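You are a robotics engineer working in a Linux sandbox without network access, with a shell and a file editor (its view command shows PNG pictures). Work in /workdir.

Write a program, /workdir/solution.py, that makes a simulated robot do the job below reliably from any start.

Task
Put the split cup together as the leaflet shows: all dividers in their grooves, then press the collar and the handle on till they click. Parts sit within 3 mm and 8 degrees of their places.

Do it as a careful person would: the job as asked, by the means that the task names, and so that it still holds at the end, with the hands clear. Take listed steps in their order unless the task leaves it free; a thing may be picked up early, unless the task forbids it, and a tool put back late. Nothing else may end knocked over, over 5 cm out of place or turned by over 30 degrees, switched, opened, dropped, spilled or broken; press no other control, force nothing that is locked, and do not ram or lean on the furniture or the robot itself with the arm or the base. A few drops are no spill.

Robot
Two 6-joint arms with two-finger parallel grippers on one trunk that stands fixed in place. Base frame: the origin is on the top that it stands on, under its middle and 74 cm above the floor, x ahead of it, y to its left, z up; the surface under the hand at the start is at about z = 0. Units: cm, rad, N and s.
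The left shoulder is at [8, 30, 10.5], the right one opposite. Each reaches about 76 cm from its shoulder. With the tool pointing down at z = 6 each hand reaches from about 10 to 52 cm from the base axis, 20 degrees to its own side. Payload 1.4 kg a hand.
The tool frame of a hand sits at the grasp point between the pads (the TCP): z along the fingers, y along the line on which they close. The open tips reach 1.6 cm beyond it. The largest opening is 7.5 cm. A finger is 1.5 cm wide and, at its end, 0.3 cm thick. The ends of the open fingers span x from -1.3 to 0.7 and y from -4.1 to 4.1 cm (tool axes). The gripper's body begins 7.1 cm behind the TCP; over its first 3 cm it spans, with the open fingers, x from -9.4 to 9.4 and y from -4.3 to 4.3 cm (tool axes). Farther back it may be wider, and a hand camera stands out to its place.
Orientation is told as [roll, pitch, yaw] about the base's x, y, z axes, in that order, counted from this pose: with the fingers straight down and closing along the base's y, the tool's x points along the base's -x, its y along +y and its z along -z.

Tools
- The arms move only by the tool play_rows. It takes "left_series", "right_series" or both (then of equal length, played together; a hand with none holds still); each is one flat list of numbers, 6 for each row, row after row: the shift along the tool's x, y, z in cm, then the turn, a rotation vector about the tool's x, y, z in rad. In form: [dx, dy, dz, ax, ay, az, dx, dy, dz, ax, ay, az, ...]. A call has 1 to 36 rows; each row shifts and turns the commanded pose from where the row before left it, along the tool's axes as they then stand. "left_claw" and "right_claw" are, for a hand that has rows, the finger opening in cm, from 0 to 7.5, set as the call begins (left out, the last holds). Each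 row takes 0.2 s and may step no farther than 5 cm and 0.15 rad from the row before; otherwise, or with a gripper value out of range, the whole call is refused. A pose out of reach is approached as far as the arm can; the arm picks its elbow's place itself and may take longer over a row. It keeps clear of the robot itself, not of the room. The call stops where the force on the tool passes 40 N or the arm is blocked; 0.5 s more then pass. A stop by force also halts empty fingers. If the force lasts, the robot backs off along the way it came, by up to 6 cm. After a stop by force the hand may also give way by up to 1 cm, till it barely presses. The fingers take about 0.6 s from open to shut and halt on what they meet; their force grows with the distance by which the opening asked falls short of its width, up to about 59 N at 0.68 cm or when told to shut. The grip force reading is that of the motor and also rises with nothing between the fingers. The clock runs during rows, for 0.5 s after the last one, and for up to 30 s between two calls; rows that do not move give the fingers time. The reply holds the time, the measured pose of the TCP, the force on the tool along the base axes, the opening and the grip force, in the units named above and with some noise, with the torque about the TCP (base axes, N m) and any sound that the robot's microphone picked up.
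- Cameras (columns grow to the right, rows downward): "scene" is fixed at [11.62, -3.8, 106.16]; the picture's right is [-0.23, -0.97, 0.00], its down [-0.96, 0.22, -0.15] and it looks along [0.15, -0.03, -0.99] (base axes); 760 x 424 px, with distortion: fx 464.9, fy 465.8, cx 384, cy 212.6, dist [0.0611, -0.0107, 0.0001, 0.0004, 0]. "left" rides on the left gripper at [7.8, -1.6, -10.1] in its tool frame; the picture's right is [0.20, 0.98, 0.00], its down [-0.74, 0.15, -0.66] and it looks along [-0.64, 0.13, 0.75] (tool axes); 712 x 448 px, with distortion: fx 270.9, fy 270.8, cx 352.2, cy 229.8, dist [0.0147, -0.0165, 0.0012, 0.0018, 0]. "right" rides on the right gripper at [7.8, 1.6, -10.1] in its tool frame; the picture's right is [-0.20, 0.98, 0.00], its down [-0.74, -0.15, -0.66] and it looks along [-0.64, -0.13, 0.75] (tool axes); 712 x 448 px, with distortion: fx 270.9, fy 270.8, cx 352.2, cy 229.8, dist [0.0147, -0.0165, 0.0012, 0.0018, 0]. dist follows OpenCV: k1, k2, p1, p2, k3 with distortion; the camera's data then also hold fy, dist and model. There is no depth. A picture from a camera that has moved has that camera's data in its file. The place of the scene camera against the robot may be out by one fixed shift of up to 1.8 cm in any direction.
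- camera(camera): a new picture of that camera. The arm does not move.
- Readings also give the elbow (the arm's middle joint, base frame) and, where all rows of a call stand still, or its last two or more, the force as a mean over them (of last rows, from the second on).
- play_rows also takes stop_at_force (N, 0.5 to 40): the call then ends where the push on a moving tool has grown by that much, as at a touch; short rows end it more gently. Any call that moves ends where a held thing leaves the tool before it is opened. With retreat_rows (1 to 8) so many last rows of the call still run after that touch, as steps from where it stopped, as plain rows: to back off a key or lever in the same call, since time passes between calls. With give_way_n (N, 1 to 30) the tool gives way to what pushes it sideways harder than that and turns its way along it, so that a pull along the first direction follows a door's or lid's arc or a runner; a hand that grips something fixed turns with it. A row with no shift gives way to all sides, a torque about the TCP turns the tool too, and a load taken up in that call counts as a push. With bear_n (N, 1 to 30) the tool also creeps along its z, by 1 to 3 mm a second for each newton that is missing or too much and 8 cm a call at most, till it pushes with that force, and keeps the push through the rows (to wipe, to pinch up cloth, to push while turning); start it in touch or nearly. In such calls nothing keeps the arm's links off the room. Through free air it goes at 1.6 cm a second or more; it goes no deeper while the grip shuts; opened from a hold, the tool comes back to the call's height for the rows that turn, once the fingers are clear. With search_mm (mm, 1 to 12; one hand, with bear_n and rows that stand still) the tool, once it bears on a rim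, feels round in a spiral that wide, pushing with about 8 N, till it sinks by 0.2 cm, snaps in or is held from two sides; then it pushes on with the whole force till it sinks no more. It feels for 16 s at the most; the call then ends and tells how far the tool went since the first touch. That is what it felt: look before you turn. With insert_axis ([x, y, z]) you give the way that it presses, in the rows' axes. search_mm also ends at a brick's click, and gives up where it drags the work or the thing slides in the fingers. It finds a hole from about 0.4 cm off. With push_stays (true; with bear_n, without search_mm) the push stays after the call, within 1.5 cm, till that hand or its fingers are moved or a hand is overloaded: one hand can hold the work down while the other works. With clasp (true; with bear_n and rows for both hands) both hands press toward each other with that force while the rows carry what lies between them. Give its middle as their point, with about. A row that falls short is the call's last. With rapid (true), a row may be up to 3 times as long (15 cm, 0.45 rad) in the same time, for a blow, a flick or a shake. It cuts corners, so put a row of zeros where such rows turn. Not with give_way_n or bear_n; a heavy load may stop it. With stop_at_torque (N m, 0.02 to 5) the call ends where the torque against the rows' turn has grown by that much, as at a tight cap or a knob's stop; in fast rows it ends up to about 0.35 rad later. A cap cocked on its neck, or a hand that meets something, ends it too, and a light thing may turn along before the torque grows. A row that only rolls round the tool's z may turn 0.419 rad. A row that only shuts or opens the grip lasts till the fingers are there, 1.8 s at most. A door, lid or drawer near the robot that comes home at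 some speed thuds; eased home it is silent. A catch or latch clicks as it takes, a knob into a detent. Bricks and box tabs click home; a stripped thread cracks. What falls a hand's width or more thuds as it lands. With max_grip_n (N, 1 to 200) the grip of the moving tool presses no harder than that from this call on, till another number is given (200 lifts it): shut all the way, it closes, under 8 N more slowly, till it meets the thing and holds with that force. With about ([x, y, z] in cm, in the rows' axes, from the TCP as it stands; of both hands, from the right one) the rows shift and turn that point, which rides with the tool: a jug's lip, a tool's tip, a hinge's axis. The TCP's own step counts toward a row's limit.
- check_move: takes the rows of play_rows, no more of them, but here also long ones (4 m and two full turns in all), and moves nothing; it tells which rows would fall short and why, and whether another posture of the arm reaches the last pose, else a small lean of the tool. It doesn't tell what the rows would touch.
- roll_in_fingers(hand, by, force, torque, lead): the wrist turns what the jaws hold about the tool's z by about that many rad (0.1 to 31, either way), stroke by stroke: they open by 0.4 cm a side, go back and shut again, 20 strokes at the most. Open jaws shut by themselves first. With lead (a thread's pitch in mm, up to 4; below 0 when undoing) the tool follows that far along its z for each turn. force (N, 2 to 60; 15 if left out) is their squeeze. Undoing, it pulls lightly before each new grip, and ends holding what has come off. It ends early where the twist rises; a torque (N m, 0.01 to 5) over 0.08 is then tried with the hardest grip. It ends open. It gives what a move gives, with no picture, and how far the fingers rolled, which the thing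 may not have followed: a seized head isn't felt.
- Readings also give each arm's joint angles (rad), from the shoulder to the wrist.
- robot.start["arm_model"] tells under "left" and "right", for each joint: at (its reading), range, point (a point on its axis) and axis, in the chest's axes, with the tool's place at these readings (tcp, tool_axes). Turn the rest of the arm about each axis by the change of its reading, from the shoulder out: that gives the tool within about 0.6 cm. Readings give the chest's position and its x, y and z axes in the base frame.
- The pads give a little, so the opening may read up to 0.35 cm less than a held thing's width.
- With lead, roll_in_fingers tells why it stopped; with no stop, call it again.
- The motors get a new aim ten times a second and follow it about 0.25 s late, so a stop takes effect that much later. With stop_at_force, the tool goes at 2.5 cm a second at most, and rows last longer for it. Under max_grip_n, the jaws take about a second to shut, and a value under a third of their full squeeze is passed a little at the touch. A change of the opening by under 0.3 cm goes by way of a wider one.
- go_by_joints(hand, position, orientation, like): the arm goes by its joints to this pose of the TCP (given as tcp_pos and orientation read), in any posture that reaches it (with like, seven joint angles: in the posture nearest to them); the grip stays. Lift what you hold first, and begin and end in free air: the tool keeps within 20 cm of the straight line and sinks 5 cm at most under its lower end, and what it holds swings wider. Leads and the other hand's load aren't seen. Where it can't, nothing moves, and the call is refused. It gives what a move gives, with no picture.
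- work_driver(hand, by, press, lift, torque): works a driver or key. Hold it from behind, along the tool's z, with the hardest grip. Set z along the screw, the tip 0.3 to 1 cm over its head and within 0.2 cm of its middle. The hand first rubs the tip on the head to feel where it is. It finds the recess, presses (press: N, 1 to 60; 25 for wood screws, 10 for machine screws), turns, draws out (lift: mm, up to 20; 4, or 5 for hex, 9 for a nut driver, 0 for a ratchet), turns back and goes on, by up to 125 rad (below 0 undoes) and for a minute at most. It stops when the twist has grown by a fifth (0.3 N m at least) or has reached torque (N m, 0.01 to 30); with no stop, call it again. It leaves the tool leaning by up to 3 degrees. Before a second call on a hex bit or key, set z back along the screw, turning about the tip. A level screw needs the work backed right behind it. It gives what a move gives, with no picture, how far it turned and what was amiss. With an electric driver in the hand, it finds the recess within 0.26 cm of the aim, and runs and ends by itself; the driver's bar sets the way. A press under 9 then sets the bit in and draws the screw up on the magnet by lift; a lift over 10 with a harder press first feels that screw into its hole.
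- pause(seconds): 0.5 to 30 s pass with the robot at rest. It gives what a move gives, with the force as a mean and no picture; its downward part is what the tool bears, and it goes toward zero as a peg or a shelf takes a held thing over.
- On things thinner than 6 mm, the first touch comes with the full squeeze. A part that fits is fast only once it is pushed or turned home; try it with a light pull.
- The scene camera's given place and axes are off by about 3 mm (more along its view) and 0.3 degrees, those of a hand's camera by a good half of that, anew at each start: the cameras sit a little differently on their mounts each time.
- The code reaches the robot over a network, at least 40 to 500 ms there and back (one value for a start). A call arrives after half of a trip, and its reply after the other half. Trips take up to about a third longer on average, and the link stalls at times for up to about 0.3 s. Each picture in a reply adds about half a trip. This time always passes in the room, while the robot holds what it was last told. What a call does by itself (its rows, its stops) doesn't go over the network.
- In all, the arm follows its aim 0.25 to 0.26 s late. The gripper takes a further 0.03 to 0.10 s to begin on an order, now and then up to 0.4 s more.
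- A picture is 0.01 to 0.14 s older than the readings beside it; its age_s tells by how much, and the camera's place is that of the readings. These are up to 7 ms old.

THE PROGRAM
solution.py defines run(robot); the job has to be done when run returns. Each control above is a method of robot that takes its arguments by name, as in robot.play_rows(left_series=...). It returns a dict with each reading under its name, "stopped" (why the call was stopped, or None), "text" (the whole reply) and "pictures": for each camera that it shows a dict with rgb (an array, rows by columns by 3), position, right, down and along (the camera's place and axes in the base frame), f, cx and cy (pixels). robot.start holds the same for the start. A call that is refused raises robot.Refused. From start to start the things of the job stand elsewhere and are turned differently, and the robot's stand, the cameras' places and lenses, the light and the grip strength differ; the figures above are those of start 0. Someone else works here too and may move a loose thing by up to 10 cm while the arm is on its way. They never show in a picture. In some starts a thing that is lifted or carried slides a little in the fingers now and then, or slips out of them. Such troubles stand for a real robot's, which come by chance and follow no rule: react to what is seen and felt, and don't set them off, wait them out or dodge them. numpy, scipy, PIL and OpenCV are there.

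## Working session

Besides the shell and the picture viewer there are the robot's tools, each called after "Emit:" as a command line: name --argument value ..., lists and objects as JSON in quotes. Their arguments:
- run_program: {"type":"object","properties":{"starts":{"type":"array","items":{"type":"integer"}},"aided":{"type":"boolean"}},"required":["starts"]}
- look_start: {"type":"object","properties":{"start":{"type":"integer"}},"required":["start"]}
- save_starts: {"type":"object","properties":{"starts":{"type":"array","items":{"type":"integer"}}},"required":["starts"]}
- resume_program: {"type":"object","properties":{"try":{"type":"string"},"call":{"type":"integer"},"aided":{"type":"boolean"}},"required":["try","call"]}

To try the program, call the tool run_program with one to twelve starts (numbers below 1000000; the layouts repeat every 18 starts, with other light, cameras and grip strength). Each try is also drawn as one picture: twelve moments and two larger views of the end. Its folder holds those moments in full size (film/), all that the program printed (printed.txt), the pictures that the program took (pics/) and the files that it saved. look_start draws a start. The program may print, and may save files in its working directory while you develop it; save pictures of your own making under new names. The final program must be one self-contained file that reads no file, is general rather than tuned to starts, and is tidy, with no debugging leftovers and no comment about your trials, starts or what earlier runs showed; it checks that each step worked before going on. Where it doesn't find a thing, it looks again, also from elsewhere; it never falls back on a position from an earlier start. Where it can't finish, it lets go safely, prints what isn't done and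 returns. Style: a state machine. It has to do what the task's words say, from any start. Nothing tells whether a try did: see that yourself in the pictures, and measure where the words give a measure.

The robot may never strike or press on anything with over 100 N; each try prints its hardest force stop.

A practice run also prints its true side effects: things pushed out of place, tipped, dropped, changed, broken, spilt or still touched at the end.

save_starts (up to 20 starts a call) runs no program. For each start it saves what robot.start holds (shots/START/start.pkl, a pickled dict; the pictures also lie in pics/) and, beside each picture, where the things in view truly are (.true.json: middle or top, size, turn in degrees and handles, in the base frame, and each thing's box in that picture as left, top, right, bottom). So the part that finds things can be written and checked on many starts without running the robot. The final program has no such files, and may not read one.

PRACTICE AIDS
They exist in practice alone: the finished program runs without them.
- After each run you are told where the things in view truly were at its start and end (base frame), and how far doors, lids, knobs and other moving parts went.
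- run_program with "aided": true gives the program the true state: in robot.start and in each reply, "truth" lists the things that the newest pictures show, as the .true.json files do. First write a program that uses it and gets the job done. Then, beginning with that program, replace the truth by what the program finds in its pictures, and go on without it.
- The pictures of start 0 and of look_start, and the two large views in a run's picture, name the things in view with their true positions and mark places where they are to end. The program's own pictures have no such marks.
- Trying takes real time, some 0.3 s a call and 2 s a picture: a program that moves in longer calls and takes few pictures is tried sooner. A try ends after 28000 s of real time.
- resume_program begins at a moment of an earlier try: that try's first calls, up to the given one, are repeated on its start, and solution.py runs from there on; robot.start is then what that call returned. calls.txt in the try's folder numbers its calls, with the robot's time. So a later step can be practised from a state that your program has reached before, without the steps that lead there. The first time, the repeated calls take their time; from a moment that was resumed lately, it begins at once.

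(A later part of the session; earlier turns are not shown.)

View /tmp/b.png

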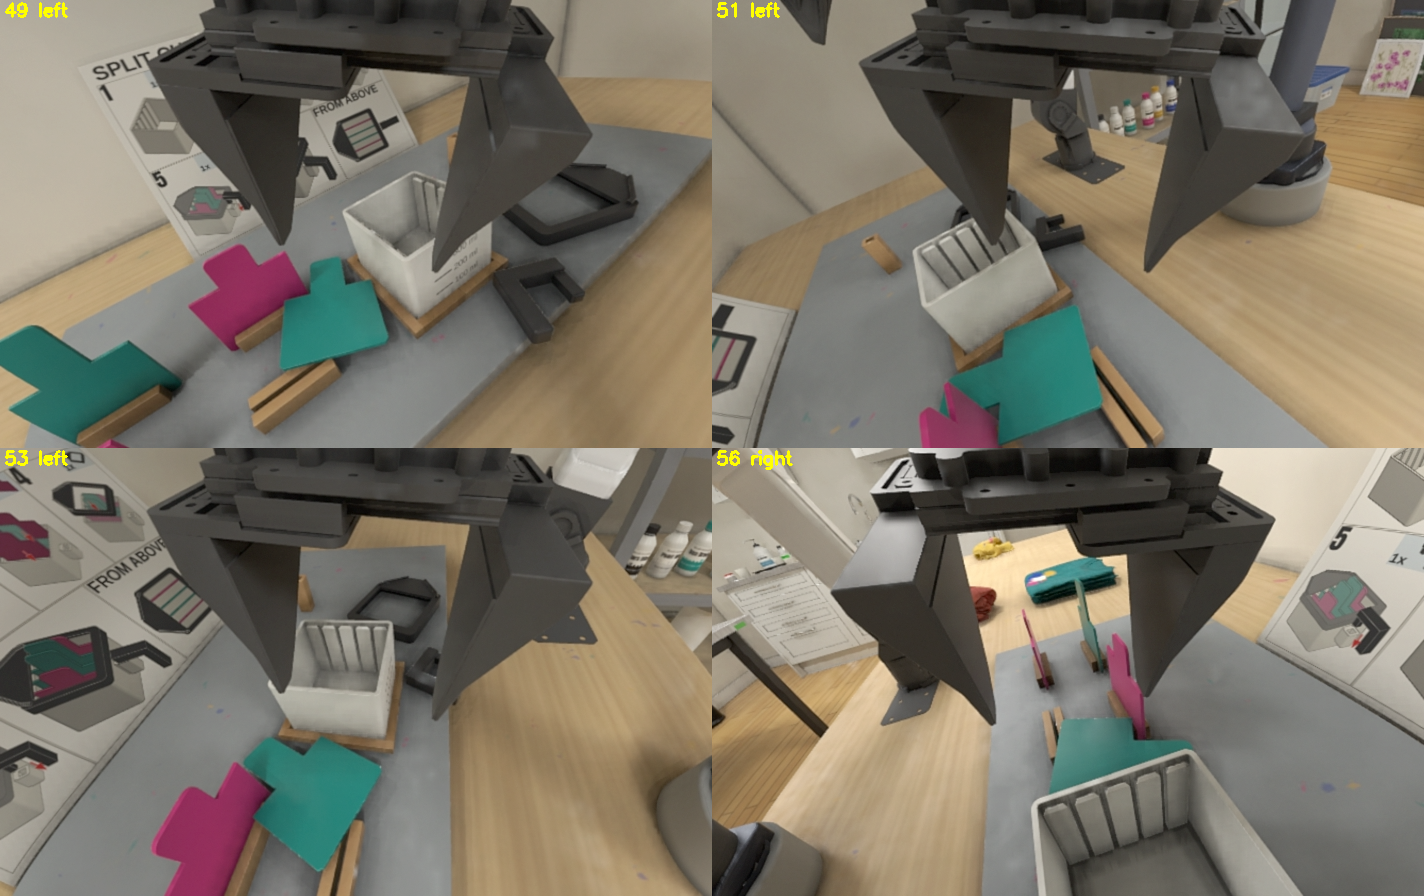

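View /tmp/a.png

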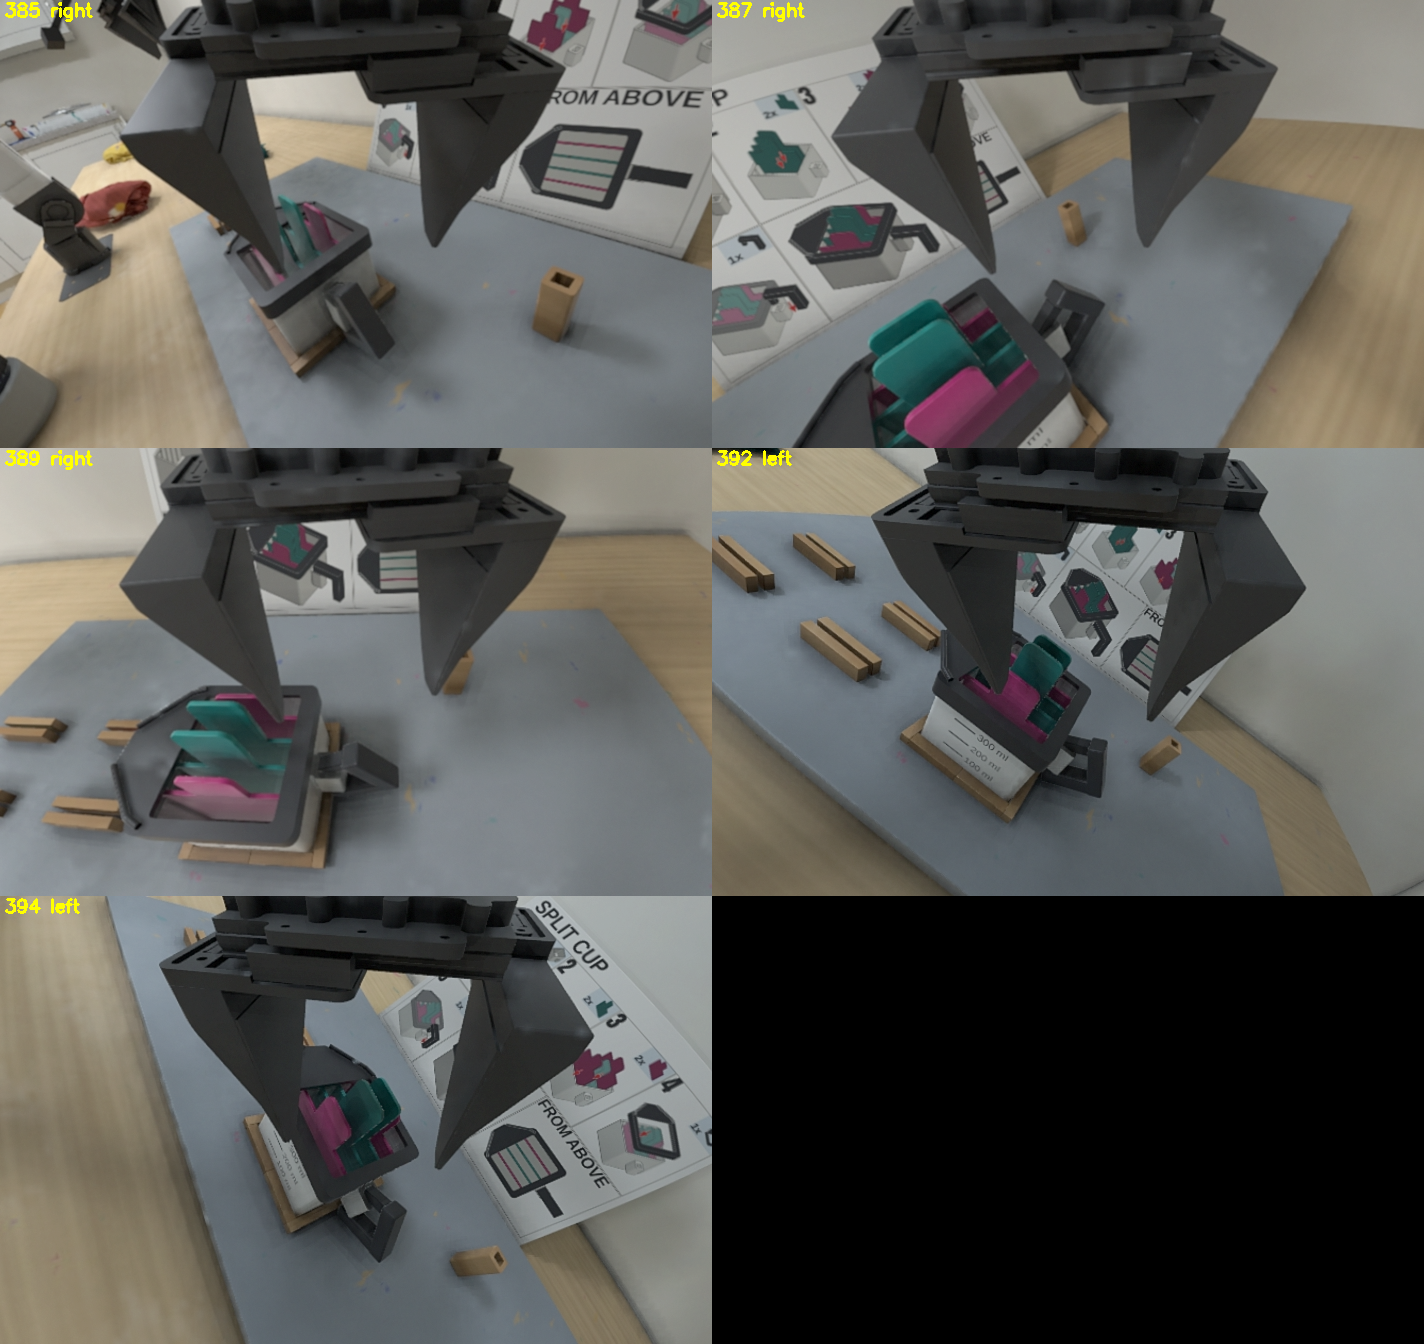

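```bash
cd /workdir; wc -l src/*.py; cat src/a_math.py src/b_solid.py src/c_kit.py
```

```text
   100 src/a_math.py
   126 src/b_solid.py
   190 src/c_kit.py
   220 src/d_view.py
   352 src/e_arm.py
   496 src/f_cell.py
   201 src/g_plan.py
   616 src/h_job.py
  2301 total
"""Assembles the split cup: dividers into their grooves, then the collar, then the handle.

The arms' readings are off by some degrees, so every fine move is steered by the hand cameras:
solid models of the parts are fitted to the edges in the pictures. Lengths are in cm, angles in rad.
"""
from dataclasses import dataclass, field, replace
from itertools import count, islice, product
from operator import itemgetter

import cv2
import numpy as np
from numpy import pi, radians
from numpy.linalg import inv, norm
from scipy.ndimage import gaussian_filter, maximum_filter
from scipy.optimize import least_squares
from scipy.sparse.csgraph import dijkstra
from scipy.spatial import ConvexHull
from scipy.spatial.transform import Rotation

by_score = itemgetter(0)


# ---------------------------------------------------------------- rigid motions

def rot(vector):
    return cv2.Rodrigues(np.array(vector, float))[0]


def rx(angle):
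    return rot([angle, 0, 0])


def ry(angle):
    return rot([0, angle, 0])


def rz(angle):
    return rot([0, 0, angle])


def rotvec(R):
    skew = np.array([R[2, 1] - R[1, 2], R[0, 2] - R[2, 0], R[1, 0] - R[0, 1]]) / 2
    sine, cosine = norm(skew), (np.trace(R) - 1) / 2
    if sine < 1e-6:
        return skew if cosine > 0 else cv2.Rodrigues(np.array(R))[0].ravel()
    return skew / sine * np.arctan2(sine, cosine)


def pose(p=(0, 0, 0), R=np.eye(3)):
    T = np.eye(4)
    T[:3, :3], T[:3, 3] = R, p
    return T


def apply(T, points):
    return np.asarray(points, float) @ T[:3, :3].T + T[:3, 3]


def shifted(T, by):
    return pose(T[:3, 3] + by, T[:3, :3])


def nudge(T, twist):
    """T moved by a shift and a turn along its own axes."""
    return T @ pose(twist[:3], rot(twist[3:]))


def twist_between(A, B):
    D = inv(A) @ B
    return np.r_[D[:3, 3], rotvec(D[:3, :3])]


def blend(A, B, share):
    return nudge(A, twist_between(A, B) * share)


def adjoint(T):
    R, (x, y, z) = T[:3, :3], T[:3, 3]
    return np.block([[R, np.array([[0, -z, y], [z, 0, -x], [-y, x, 0]]) @ R], [np.zeros((3, 3)), R]])


def spread(shift, turn):
    """Covariance of a pose from the standard deviations along and about its axes."""
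    return np.diag(np.r_[np.broadcast_to(shift, 3), np.broadcast_to(turn, 3)] ** 2)


def carry_spread(cov, source, target):
    """The covariance of the frame `source`, told in the frame `target` that is fixed to it."""
    A = adjoint(inv(target) @ source)
    return A @ cov @ A.T


def yaw_of(T):
    return np.arctan2(T[1, 0], T[0, 0])


def unit(v):
    return v / (norm(v, axis=-1, keepdims=True) + 1e-12)


# ---------------------------------------------------------------- solids

def box(x0, x1, y0, y1, z0, z1):
    return np.array([[x, y, z] for x in (x0, x1) for y in (y0, y1) for z in (z0, z1)], float)


def prism(outline, axis, low, high):
    """A convex outline in the two other axes, drawn out along `axis`."""
    return np.vstack([np.insert(np.array(outline, float), axis, level, axis=1) for level in (low, high)])


def mirrored(piece, axis):
    return piece * np.where(np.arange(3) == axis, -1, 1)


class Solid:
    """A union of convex pieces, with points along its edges.

    `shade` names the picture channel in which the solid stands out from what lies behind it.
    With `creases`, edges between a well lit face and a shaded one count too.
    `rounding` is the radius of the real thing's edges.
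    """

    def __init__(self, pieces, shade=None, creases=False, step=0.25, rounding=0.0):
        self.shade, self.rounding = shade, rounding
        self.corners = np.vstack(pieces)
        self.low, self.high = self.corners.min(0), self.corners.max(0)
        self.middle = (self.low + self.high) / 2
        self.radius = norm(self.corners - self.middle, axis=1).max()
        hulls = [ConvexHull(piece) for piece in pieces]
        faces = [np.unique(hull.equations.round(6) + 0.0, axis=0) for hull in hulls]
        most = max(map(len, faces))
        self.planes = np.array([np.vstack([f] + [f[:1]] * (most - len(f))) for f in faces])
        self._sample_edges(hulls, step)
        self.probes = np.vstack([self.corners, self.points])
        self.probes = self.probes[np.unique((self.probes / 0.5).round(), axis=0, return_index=True)[1]]
        self.probes = np.unique(np.vstack([self.probes, self.corners]), axis=0)
        self.creases, self._lighter = creases, {}

    def _sample_edges(self, hulls, step):
        rows, first = [], 0
        for hull in hulls:
            for a, neighbours in enumerate(hull.neighbors):
                for b in neighbours[neighbours > a]:
                    na, nb = hull.equations[a, :3], hull.equations[b, :3]
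                    if na @ nb < 0.999:
                        i, j = np.intersect1d(hull.simplices[a], hull.simplices[b])
                        count = max(1, round(norm(hull.points[i] - hull.points[j]) / step))
                        rows += [(first + i, first + j, (k + 0.5) / count, *na, *nb) for k in range(count)]
            first += len(hull.points)
        rows = np.array(rows)
        start, end = self.corners[rows[:, 0].astype(int)], self.corners[rows[:, 1].astype(int)]
        points, na, nb = start + (end - start) * rows[:, 2:3], rows[:, 3:6], rows[:, 6:9]
        cosine = np.sum(na * nb, axis=1, keepdims=True)
        free = ((self.distance(points + 0.02 * unit(nb - cosine * na) - 0.002 * na) > 0)
                & (self.distance(points + 0.02 * unit(na - cosine * nb) - 0.002 * nb) > 0))
        self.points, self.tangents = points[free], unit(end - start)[free]
        self.normals = np.stack([na, nb], axis=1)[free]

    def _light(self, face, sky):
        """The share of the sky's light that falls on one of the two faces beside each edge point."""
        mine, other = self.normals[:, face], self.normals[:, 1 - face]
        spots = self.points + 0.01 * mine - 0.12 * unit(other - mine * np.sum(mine * other, axis=1)[:, None])
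        return sum(np.clip(mine @ d, 0, 1) * ~self.hides(200 * d, spots) for d in sky) / norm(sky.sum(0))

    def lighter(self, up):
        """How much more light the first face beside each edge point gets than the second."""
        key = tuple(np.round(1.3 * up))
        if key not in self._lighter:
            sky = np.array([rz(k * pi / 6) @ ry(slant) @ [0, 0, 1] for k in range(12) for slant in (0.4, 0.9, 1.3)])
            sky = sky @ (rz(np.arctan2(key[1], key[0])) @ ry(np.arccos(key[2] / norm(key)))).T
            self._lighter[key] = self._light(0, sky) - self._light(1, sky) if self.creases else np.zeros(len(self.points))
        return self._lighter[key]

    def rounded(self, index, facing):
        """These edge points, moved to where the rounded edge faces that way."""
        a, b = np.moveaxis(self.normals[index], 1, 0)
        return self.points[index] + self.rounding * (facing - (a + b) / (1 + np.sum(a * b, axis=1, keepdims=True)))

    def distance(self, points):
        """A lower bound of each point's distance to the solid; negative inside."""
        levels = points @ self.planes[..., :3].reshape(-1, 3).T + self.planes[..., 3].ravel()
        return levels.reshape(len(points), *self.planes.shape[:2]).max(2).min(1)

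    def hides(self, eye, points, grow=0.0):
        """Which of the points the solid hides from the eye (all in the solid's frame)."""
        rays = points - eye
        nearest = np.clip(rays @ (self.middle - eye) / np.sum(rays ** 2, axis=1), 0, 1)
        close = norm(eye + rays * nearest[:, None] - self.middle, axis=1) < self.radius + grow + 0.1
        hidden = np.zeros(len(points), bool)
        if close.any():
            level = self.planes[..., :3] @ eye + self.planes[..., 3] - grow
            rate = (rays[close] @ self.planes[..., :3].reshape(-1, 3).T).reshape(-1, *level.shape)
            at = -level / np.where(np.abs(rate) < 1e-9, 1e-9, rate)
            enter = np.where(rate <= -1e-9, at, 0).max(2)
            leave = np.where(rate > -1e-9, at, 1).min(2)
            hidden[close] = (np.minimum(leave, 1) - enter > 1e-4).any(1)
        return hidden


def gap(bodies, others, enough=3.0):
    """The least distance between two lists of (solid, pose), or `enough` if it is more."""
    least = enough
    for a, A in bodies:
        for b, B in others:
            if norm(apply(A, a.middle) - apply(B, b.middle)) - a.radius - b.radius < least:
                for probe, solid, T in ((a, b, inv(B) @ A), (b, a, inv(A) @ B)):
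                    points = apply(T, probe.probes)
                    points = points[np.all((points > solid.low - least) & (points < solid.high + least), axis=1)]
                    if len(points):
                        least = min(least, solid.distance(points).min())
                        if least < -0.35:
                            return least
    return least


def clear_of(points, others, margin):
    """Which rows of a table of points keep the margin from all the (solid, pose)."""
    clear = np.ones(len(points), bool)
    for solid, T in others:
        local = apply(inv(T), points)
        near = np.all((local > solid.low - margin) & (local < solid.high + margin), axis=2) & clear[:, None]
        if near.any():
            near[near] = solid.distance(local[near]) < margin
            clear &= ~near.any(1)
    return clear
# ---------------------------------------------------------------- the kit
# The cup's frame: origin under its middle, x toward the lug. The board's frame is that of the nest.

HERE = np.eye(4)
BOARD_TOP = 1.8
GROOVE_PITCH = 1.675


def walls(a, b, thickness, corner, height):
    cut, x, y = 0.293 * corner, a - thickness, b - thickness
    end = prism([(x, -y), (a - cut, cut - b), (a, corner - b), (a, b - corner), (a - cut, b - cut), (x, y)], 2, 0, height)
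    side = prism([(-x, y), (cut - a, b - cut), (corner - a, b), (a - corner, b), (a - cut, b - cut), (x, y)], 2, 0, height)
    return [end, mirrored(end, 0), side, mirrored(side, 1)]


def cup_pieces():
    pieces = walls(4.3, 4.5, 0.31, 0.45, 7.0) + [box(-3.99, 3.99, -4.19, 4.19, 0, 0.4)]
    for k in range(-2, 3):
        a, b = (k - 0.5) * GROOVE_PITCH + 0.183, (k + 0.5) * GROOVE_PITCH - 0.183
        rib = prism([(a, 0.4), (b, 0.4), (b, 6.45), (b - 0.05, 6.55), (a + 0.05, 6.55), (a, 6.45)], 0, 3.6, 3.99)
        pieces += [rib, mirrored(rib, 0)]
    cheek = box(5.0, 6.0, 0.5, 0.89, 2.18, 5.0)
    return pieces + [box(4.3, 5.0, -0.89, 0.89, 2.18, 5.0), box(6.0, 6.39, -0.89, 0.89, 2.18, 5.0), cheek, mirrored(cheek, 1)]


def divider_pieces(height):
    """Origin in the middle of the lower edge, x along it."""
    body = [(3.62, 0), (3.92, 0.3), (3.92, 6.3), (3.82, 6.4)]
    tab = [(1.56, 6.4), (1.56, height - 0.25), (1.31, height)]
    return [prism(half + [(-x, z) for x, z in half], 1, -0.14, 0.14) for half in (body, tab)]


def collar_pieces():
    """Origin in the middle of the skirt's lower rim, the spout toward -x."""
    sided = [box(-4.36, 4.36, 4.0, 4.55, 1.0, 1.4),
             prism([(-7.25, 1.39), (-4.42, 4.36), (-4.28, 4.22), (-7.11, 1.25)], 2, 1.4, 1.68),
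             prism([(-4.42, 4.36), (-3.55, 4.64), (-3.55, 4.44), (-4.28, 4.22)], 2, 1.4, 1.68)]
    spout = prism([(-4.56, 4.26), (-7.31, 1.31), (-7.31, -1.31), (-4.56, -4.26)], 2, 1.22, 1.4)
    ends = [box(3.51, 4.36, -4.0, 4.0, 1.0, 1.4), box(-4.36, -3.47, -4.0, 4.0, 1.0, 1.4), spout]
    return walls(4.66, 4.85, 0.3, 0.7, 1.4) + ends + sided + [mirrored(piece, 1) for piece in sided]


def handle_pieces():
    """Origin at the root of the peg, which points along -z; x toward the bar."""
    return [box(-0.56, 4.38, -0.78, 0.78, 0, 1.29), box(3.1, 4.38, -0.78, 0.78, -4.23, 0),
            box(-0.5, 0.5, -0.5, 0.5, -2.18, 0)]


@dataclass
class Grip:
    """The tool's pose in a part's frame, the width it grips and the opening it comes with."""
    tool: np.ndarray
    width: float
    opening: float
    cost: float
    number: int = field(default_factory=count().__next__)


def pinches(point, closing, approach, depth, width, opening, tilts=(0, 15, 30, -15), best=0, cost=0.0):
    """Grips about one point, with the camera on either side. The fingertips pass the point by `depth`.

    A positive tilt (degrees) lowers the camera's side of the hand.
    """
    grips = []
    for y in (np.array(closing), -np.array(closing)):
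        for tilt in tilts:
            t = radians(tilt)
            R = np.c_[np.cross(y, approach), y, approach] @ ry(-t)
            tip = np.array(point) + R[:, 2] * (depth - 0.65 * abs(np.sin(t))) / np.cos(t)
            grips.append(Grip(pose(tip - R @ [0.25, 0, 1.6], R), width, opening, cost + abs(tilt - best) / 60))
    return grips


@dataclass
class Kind:
    """A sort of part.

    `rests` are the ways it can lie (the first `usual` of them when laid out by hand),
    `seating` the grips that can put it in and `carrying` the others.
    Its `lead` point meets the cup `entry` above the seat, and must then be aligned within `tolerance`
    (a twist); `wiggle` is how much it may be swung along x and y to find its way in.
    `pressing` are the ways to press it till it clicks.
    `twin` is a turn that leaves it the same, and `lookalikes` are those that leave most of its outline so.
    `depth_doubt` is the share by which one picture may misjudge its distance.
    """
    solid: Solid
    rests: list
    seating: list = field(default_factory=list)
    carrying: list = field(default_factory=list)
    pressing: list = field(default_factory=list)
    lead: tuple = (0, 0, 0)
    entry: float = 0.0
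    tolerance: tuple = ()
    wiggle: tuple = ()
    twin: np.ndarray = None
    lookalikes: list = field(default_factory=list)
    usual: int = 1
    depth_doubt: float = 0.004

    def resting(self, R, x, y, level):
        """The pose, turned by R, with its middle over (x, y) and its lowest point at this level."""
        corners = self.solid.corners @ R.T
        return pose(np.r_[[x, y] - (R @ self.solid.middle)[:2], level - corners[:, 2].min()], R)

    def alike(self, A, B, shift, turn):
        """Whether two poses come to the same, within this shift of the middle and this turn."""
        middle = pose(self.solid.middle)
        offs = [twist_between(T @ middle, B @ middle) for T in ([A] if self.twin is None else [A, A @ self.twin])]
        return any(norm(off[:3]) < shift and norm(off[3:]) < turn for off in offs)

    def settled(self, T, level):
        """The resting pose at this level that is nearest to T."""
        ups = [rest[2] for rest in self.rests]
        ups += [up @ self.twin[:3, :3] for up in ups if self.twin is not None]
        up = max(ups, key=lambda up: up @ T[2, :3])
        return self.resting(T[:3, :3] @ rot(np.cross(up, T[2, :3])), *apply(T, self.solid.middle)[:2], level)

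    def turned(self, T, angle):
        """The pose, turned about the vertical through its middle."""
        middle = pose(apply(T, self.solid.middle))
        return middle @ pose(R=rz(angle)) @ inv(middle) @ T


X, Y, Z = np.eye(3)


def divider_kind(height, shade):
    seating = [grip for z in (8.0, 9.0) if z < height - 0.5
               for grip in pinches((0, 0, z), Y, -Z, 0.9, 0.28, 2.6, (15, 20, 25, 30, 35, 40, 45), best=30)]
    carrying = [grip for side in (Y, -Y) for x in (2.8, -2.8) for grip in pinches((x, 0, 3.2), Z, side, 0.1, 6.4, 7.5)]
    carrying += [grip for side in (Y, -Y) for grip in pinches((0, 0, 7.4), X, side, 0.1, 3.12, 5.0, cost=0.3)]
    carrying += [grip for side in (X, -X) for grip in pinches(3.1 * side + 3.2 * Z, Y, -side, 0.7, 0.28, 2.6)]
    carrying += pinches((0, 0, 0.8), Y, Z, 0.7, 0.28, 2.6)
    return Kind(Solid(divider_pieces(height), shade), [rx(pi / 2), rx(0)], seating, carrying, entry=6.15,
                tolerance=(0.12, 0.06, 0.15, 0.025, 0.025, 0.015), wiggle=(0.0, 0.5), twin=pose(R=rz(pi)))


def collar_kind():
    tilts = (0, 10, 20, 30, -10)
    seating = [grip for y in (4.4, -4.4) for x in (0, 1.5, -1.5)
               for grip in pinches((x, y, 1.0), Y, -Z, 0.65, 0.87, 2.4, tilts, best=15, cost=abs(x) / 6)]
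    carrying = pinches((4.05, 0, 1.0), X, -Z, 0.7, 1.16, 2.8, tilts)
    carrying += [grip for y in (4.7, -4.7) for grip in pinches((0, y, 0.4), Y, Z, 0.55, 0.3, 2.4)]
    pressing = pinches((0, 0, 1.4), X, -Z, -0.1, 7.5, 7.5, (0, 10, 20, 30, -10, -20))
    turns = [side @ pose(R=rz(k * pi / 2)) for side in (HERE, pose(1.4 * Z, rx(pi))) for k in range(4)]
    return Kind(Solid(collar_pieces(), "dark", True), [rx(0), rx(pi) @ ry(-0.03)], seating, carrying, pressing,
                entry=1.0, tolerance=(0.08, 0.08, 0.15, 0.02, 0.02, 0.015), wiggle=(0.4, 0.4), lookalikes=turns[1:])


def handle_kind():
    seating = pinches((2.0, 0, 0.65), Y, -Z, 0.7, 1.6, 3.4, (0, 10, 20, 30, 40), best=20)
    carrying, tilts = [], (0, 10, 20, 30, -10, -20, -30)
    for side in (Y, -Y):
        carrying += pinches((3.74, 0, -3.25), X, side, 0.55, 1.35, 3.0, tilts)
        carrying += pinches((1.91, 0, 0.5), X, side, 0.55, 4.96, 7.0, cost=0.2)
        carrying += pinches((0, 0, -0.45), Z, side, 0.55, 3.47, 5.4, cost=0.4)
        carrying += pinches((3.74, 0, -1.47), Z, side, 0.55, 5.52, 7.3, cost=0.4)
    pressing = [grip for closing in (X, Y) for grip in pinches((0.3, 0, 1.29), closing, -Z, -0.1, 0, 0, tilts)]
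    rests = [rx(pi / 2), rx(-pi / 2), ry(-0.53), rx(pi), ry(pi / 2)]
    return Kind(Solid(handle_pieces(), "dark", True, 0.2, 0.3), rests, seating, carrying, pressing, lead=(0, 0, -2.18),
                entry=2.15, tolerance=(0.07, 0.07, 0.15, 0.03, 0.03, 0.03), wiggle=(0.4, 0.4),
                lookalikes=[pose(3.82 * X, rz(pi))], usual=3, depth_doubt=0.02)


CUP = Kind(Solid(cup_pieces(), "light", True), [rx(0)])
TALL, SHORT = divider_kind(10.8, "teal"), divider_kind(9.0, "pink")
COLLAR, HANDLE = collar_kind(), handle_kind()

# In the leaflet's order: name, kind, seat in the cup, and the holder on the board that it may stand in.
STEPS = [
    ("first tall divider", TALL, pose((0, 0.5 * GROOVE_PITCH, 0.4)), pose((-14, -3, 0))),
    ("second tall divider", TALL, pose((0, -0.5 * GROOVE_PITCH, 0.4)), pose((-26, 4, 0))),
    ("first short divider", SHORT, pose((0, 1.5 * GROOVE_PITCH, 0.4)), pose((-14, 4, 0))),
    ("second short divider", SHORT, pose((0, -1.5 * GROOVE_PITCH, 0.4)), pose((-26, -3, 0))),
    ("collar", COLLAR, pose((0, 0, 6.0)), None),
    ("handle", HANDLE, pose((5.5, 0, 5.05)), None),
]
HOLDERS = [holder for *_, holder in STEPS if holder is not None]

NEST = Solid(walls(5.2, 5.4, 0.8, 0.1, 0.8), step=0.6)
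HOLDER = Solid([box(-2.9, 2.9, 0.2, 1.0, 0, 1.5), box(-2.9, 2.9, -1.0, -0.2, 0, 1.5)], step=0.6)
FITTINGS = [(NEST, HERE), (Solid([box(-1.1, 1.1, -1.1, 1.1, 0, 5.0)], step=0.6), pose((16, 11.5, 0)))]
FITTINGS += [(HOLDER, holder) for holder in HOLDERS]
BOARD = Solid([box(-36, 36, -10, 22, -BOARD_TOP, 0)], step=200)
TABLE = Solid([box(-5, 90, -90, 90, -5, 0)], step=200)
UNSURVEYED = Solid([box(16, 90, -55, 55, 0, 14), box(52, 90, -40, 30, 14, 28)], step=200)
LEAFLET = Solid([prism([(23.5, -2), (36.5, 25), (45, 25), (45, -2)], 0, -27, 27)], step=3)
POLE = Solid([box(-3, 8.5, -6, 6, 0, 11), box(-20, 7, -6, 6, 11, 60)], step=3)
```

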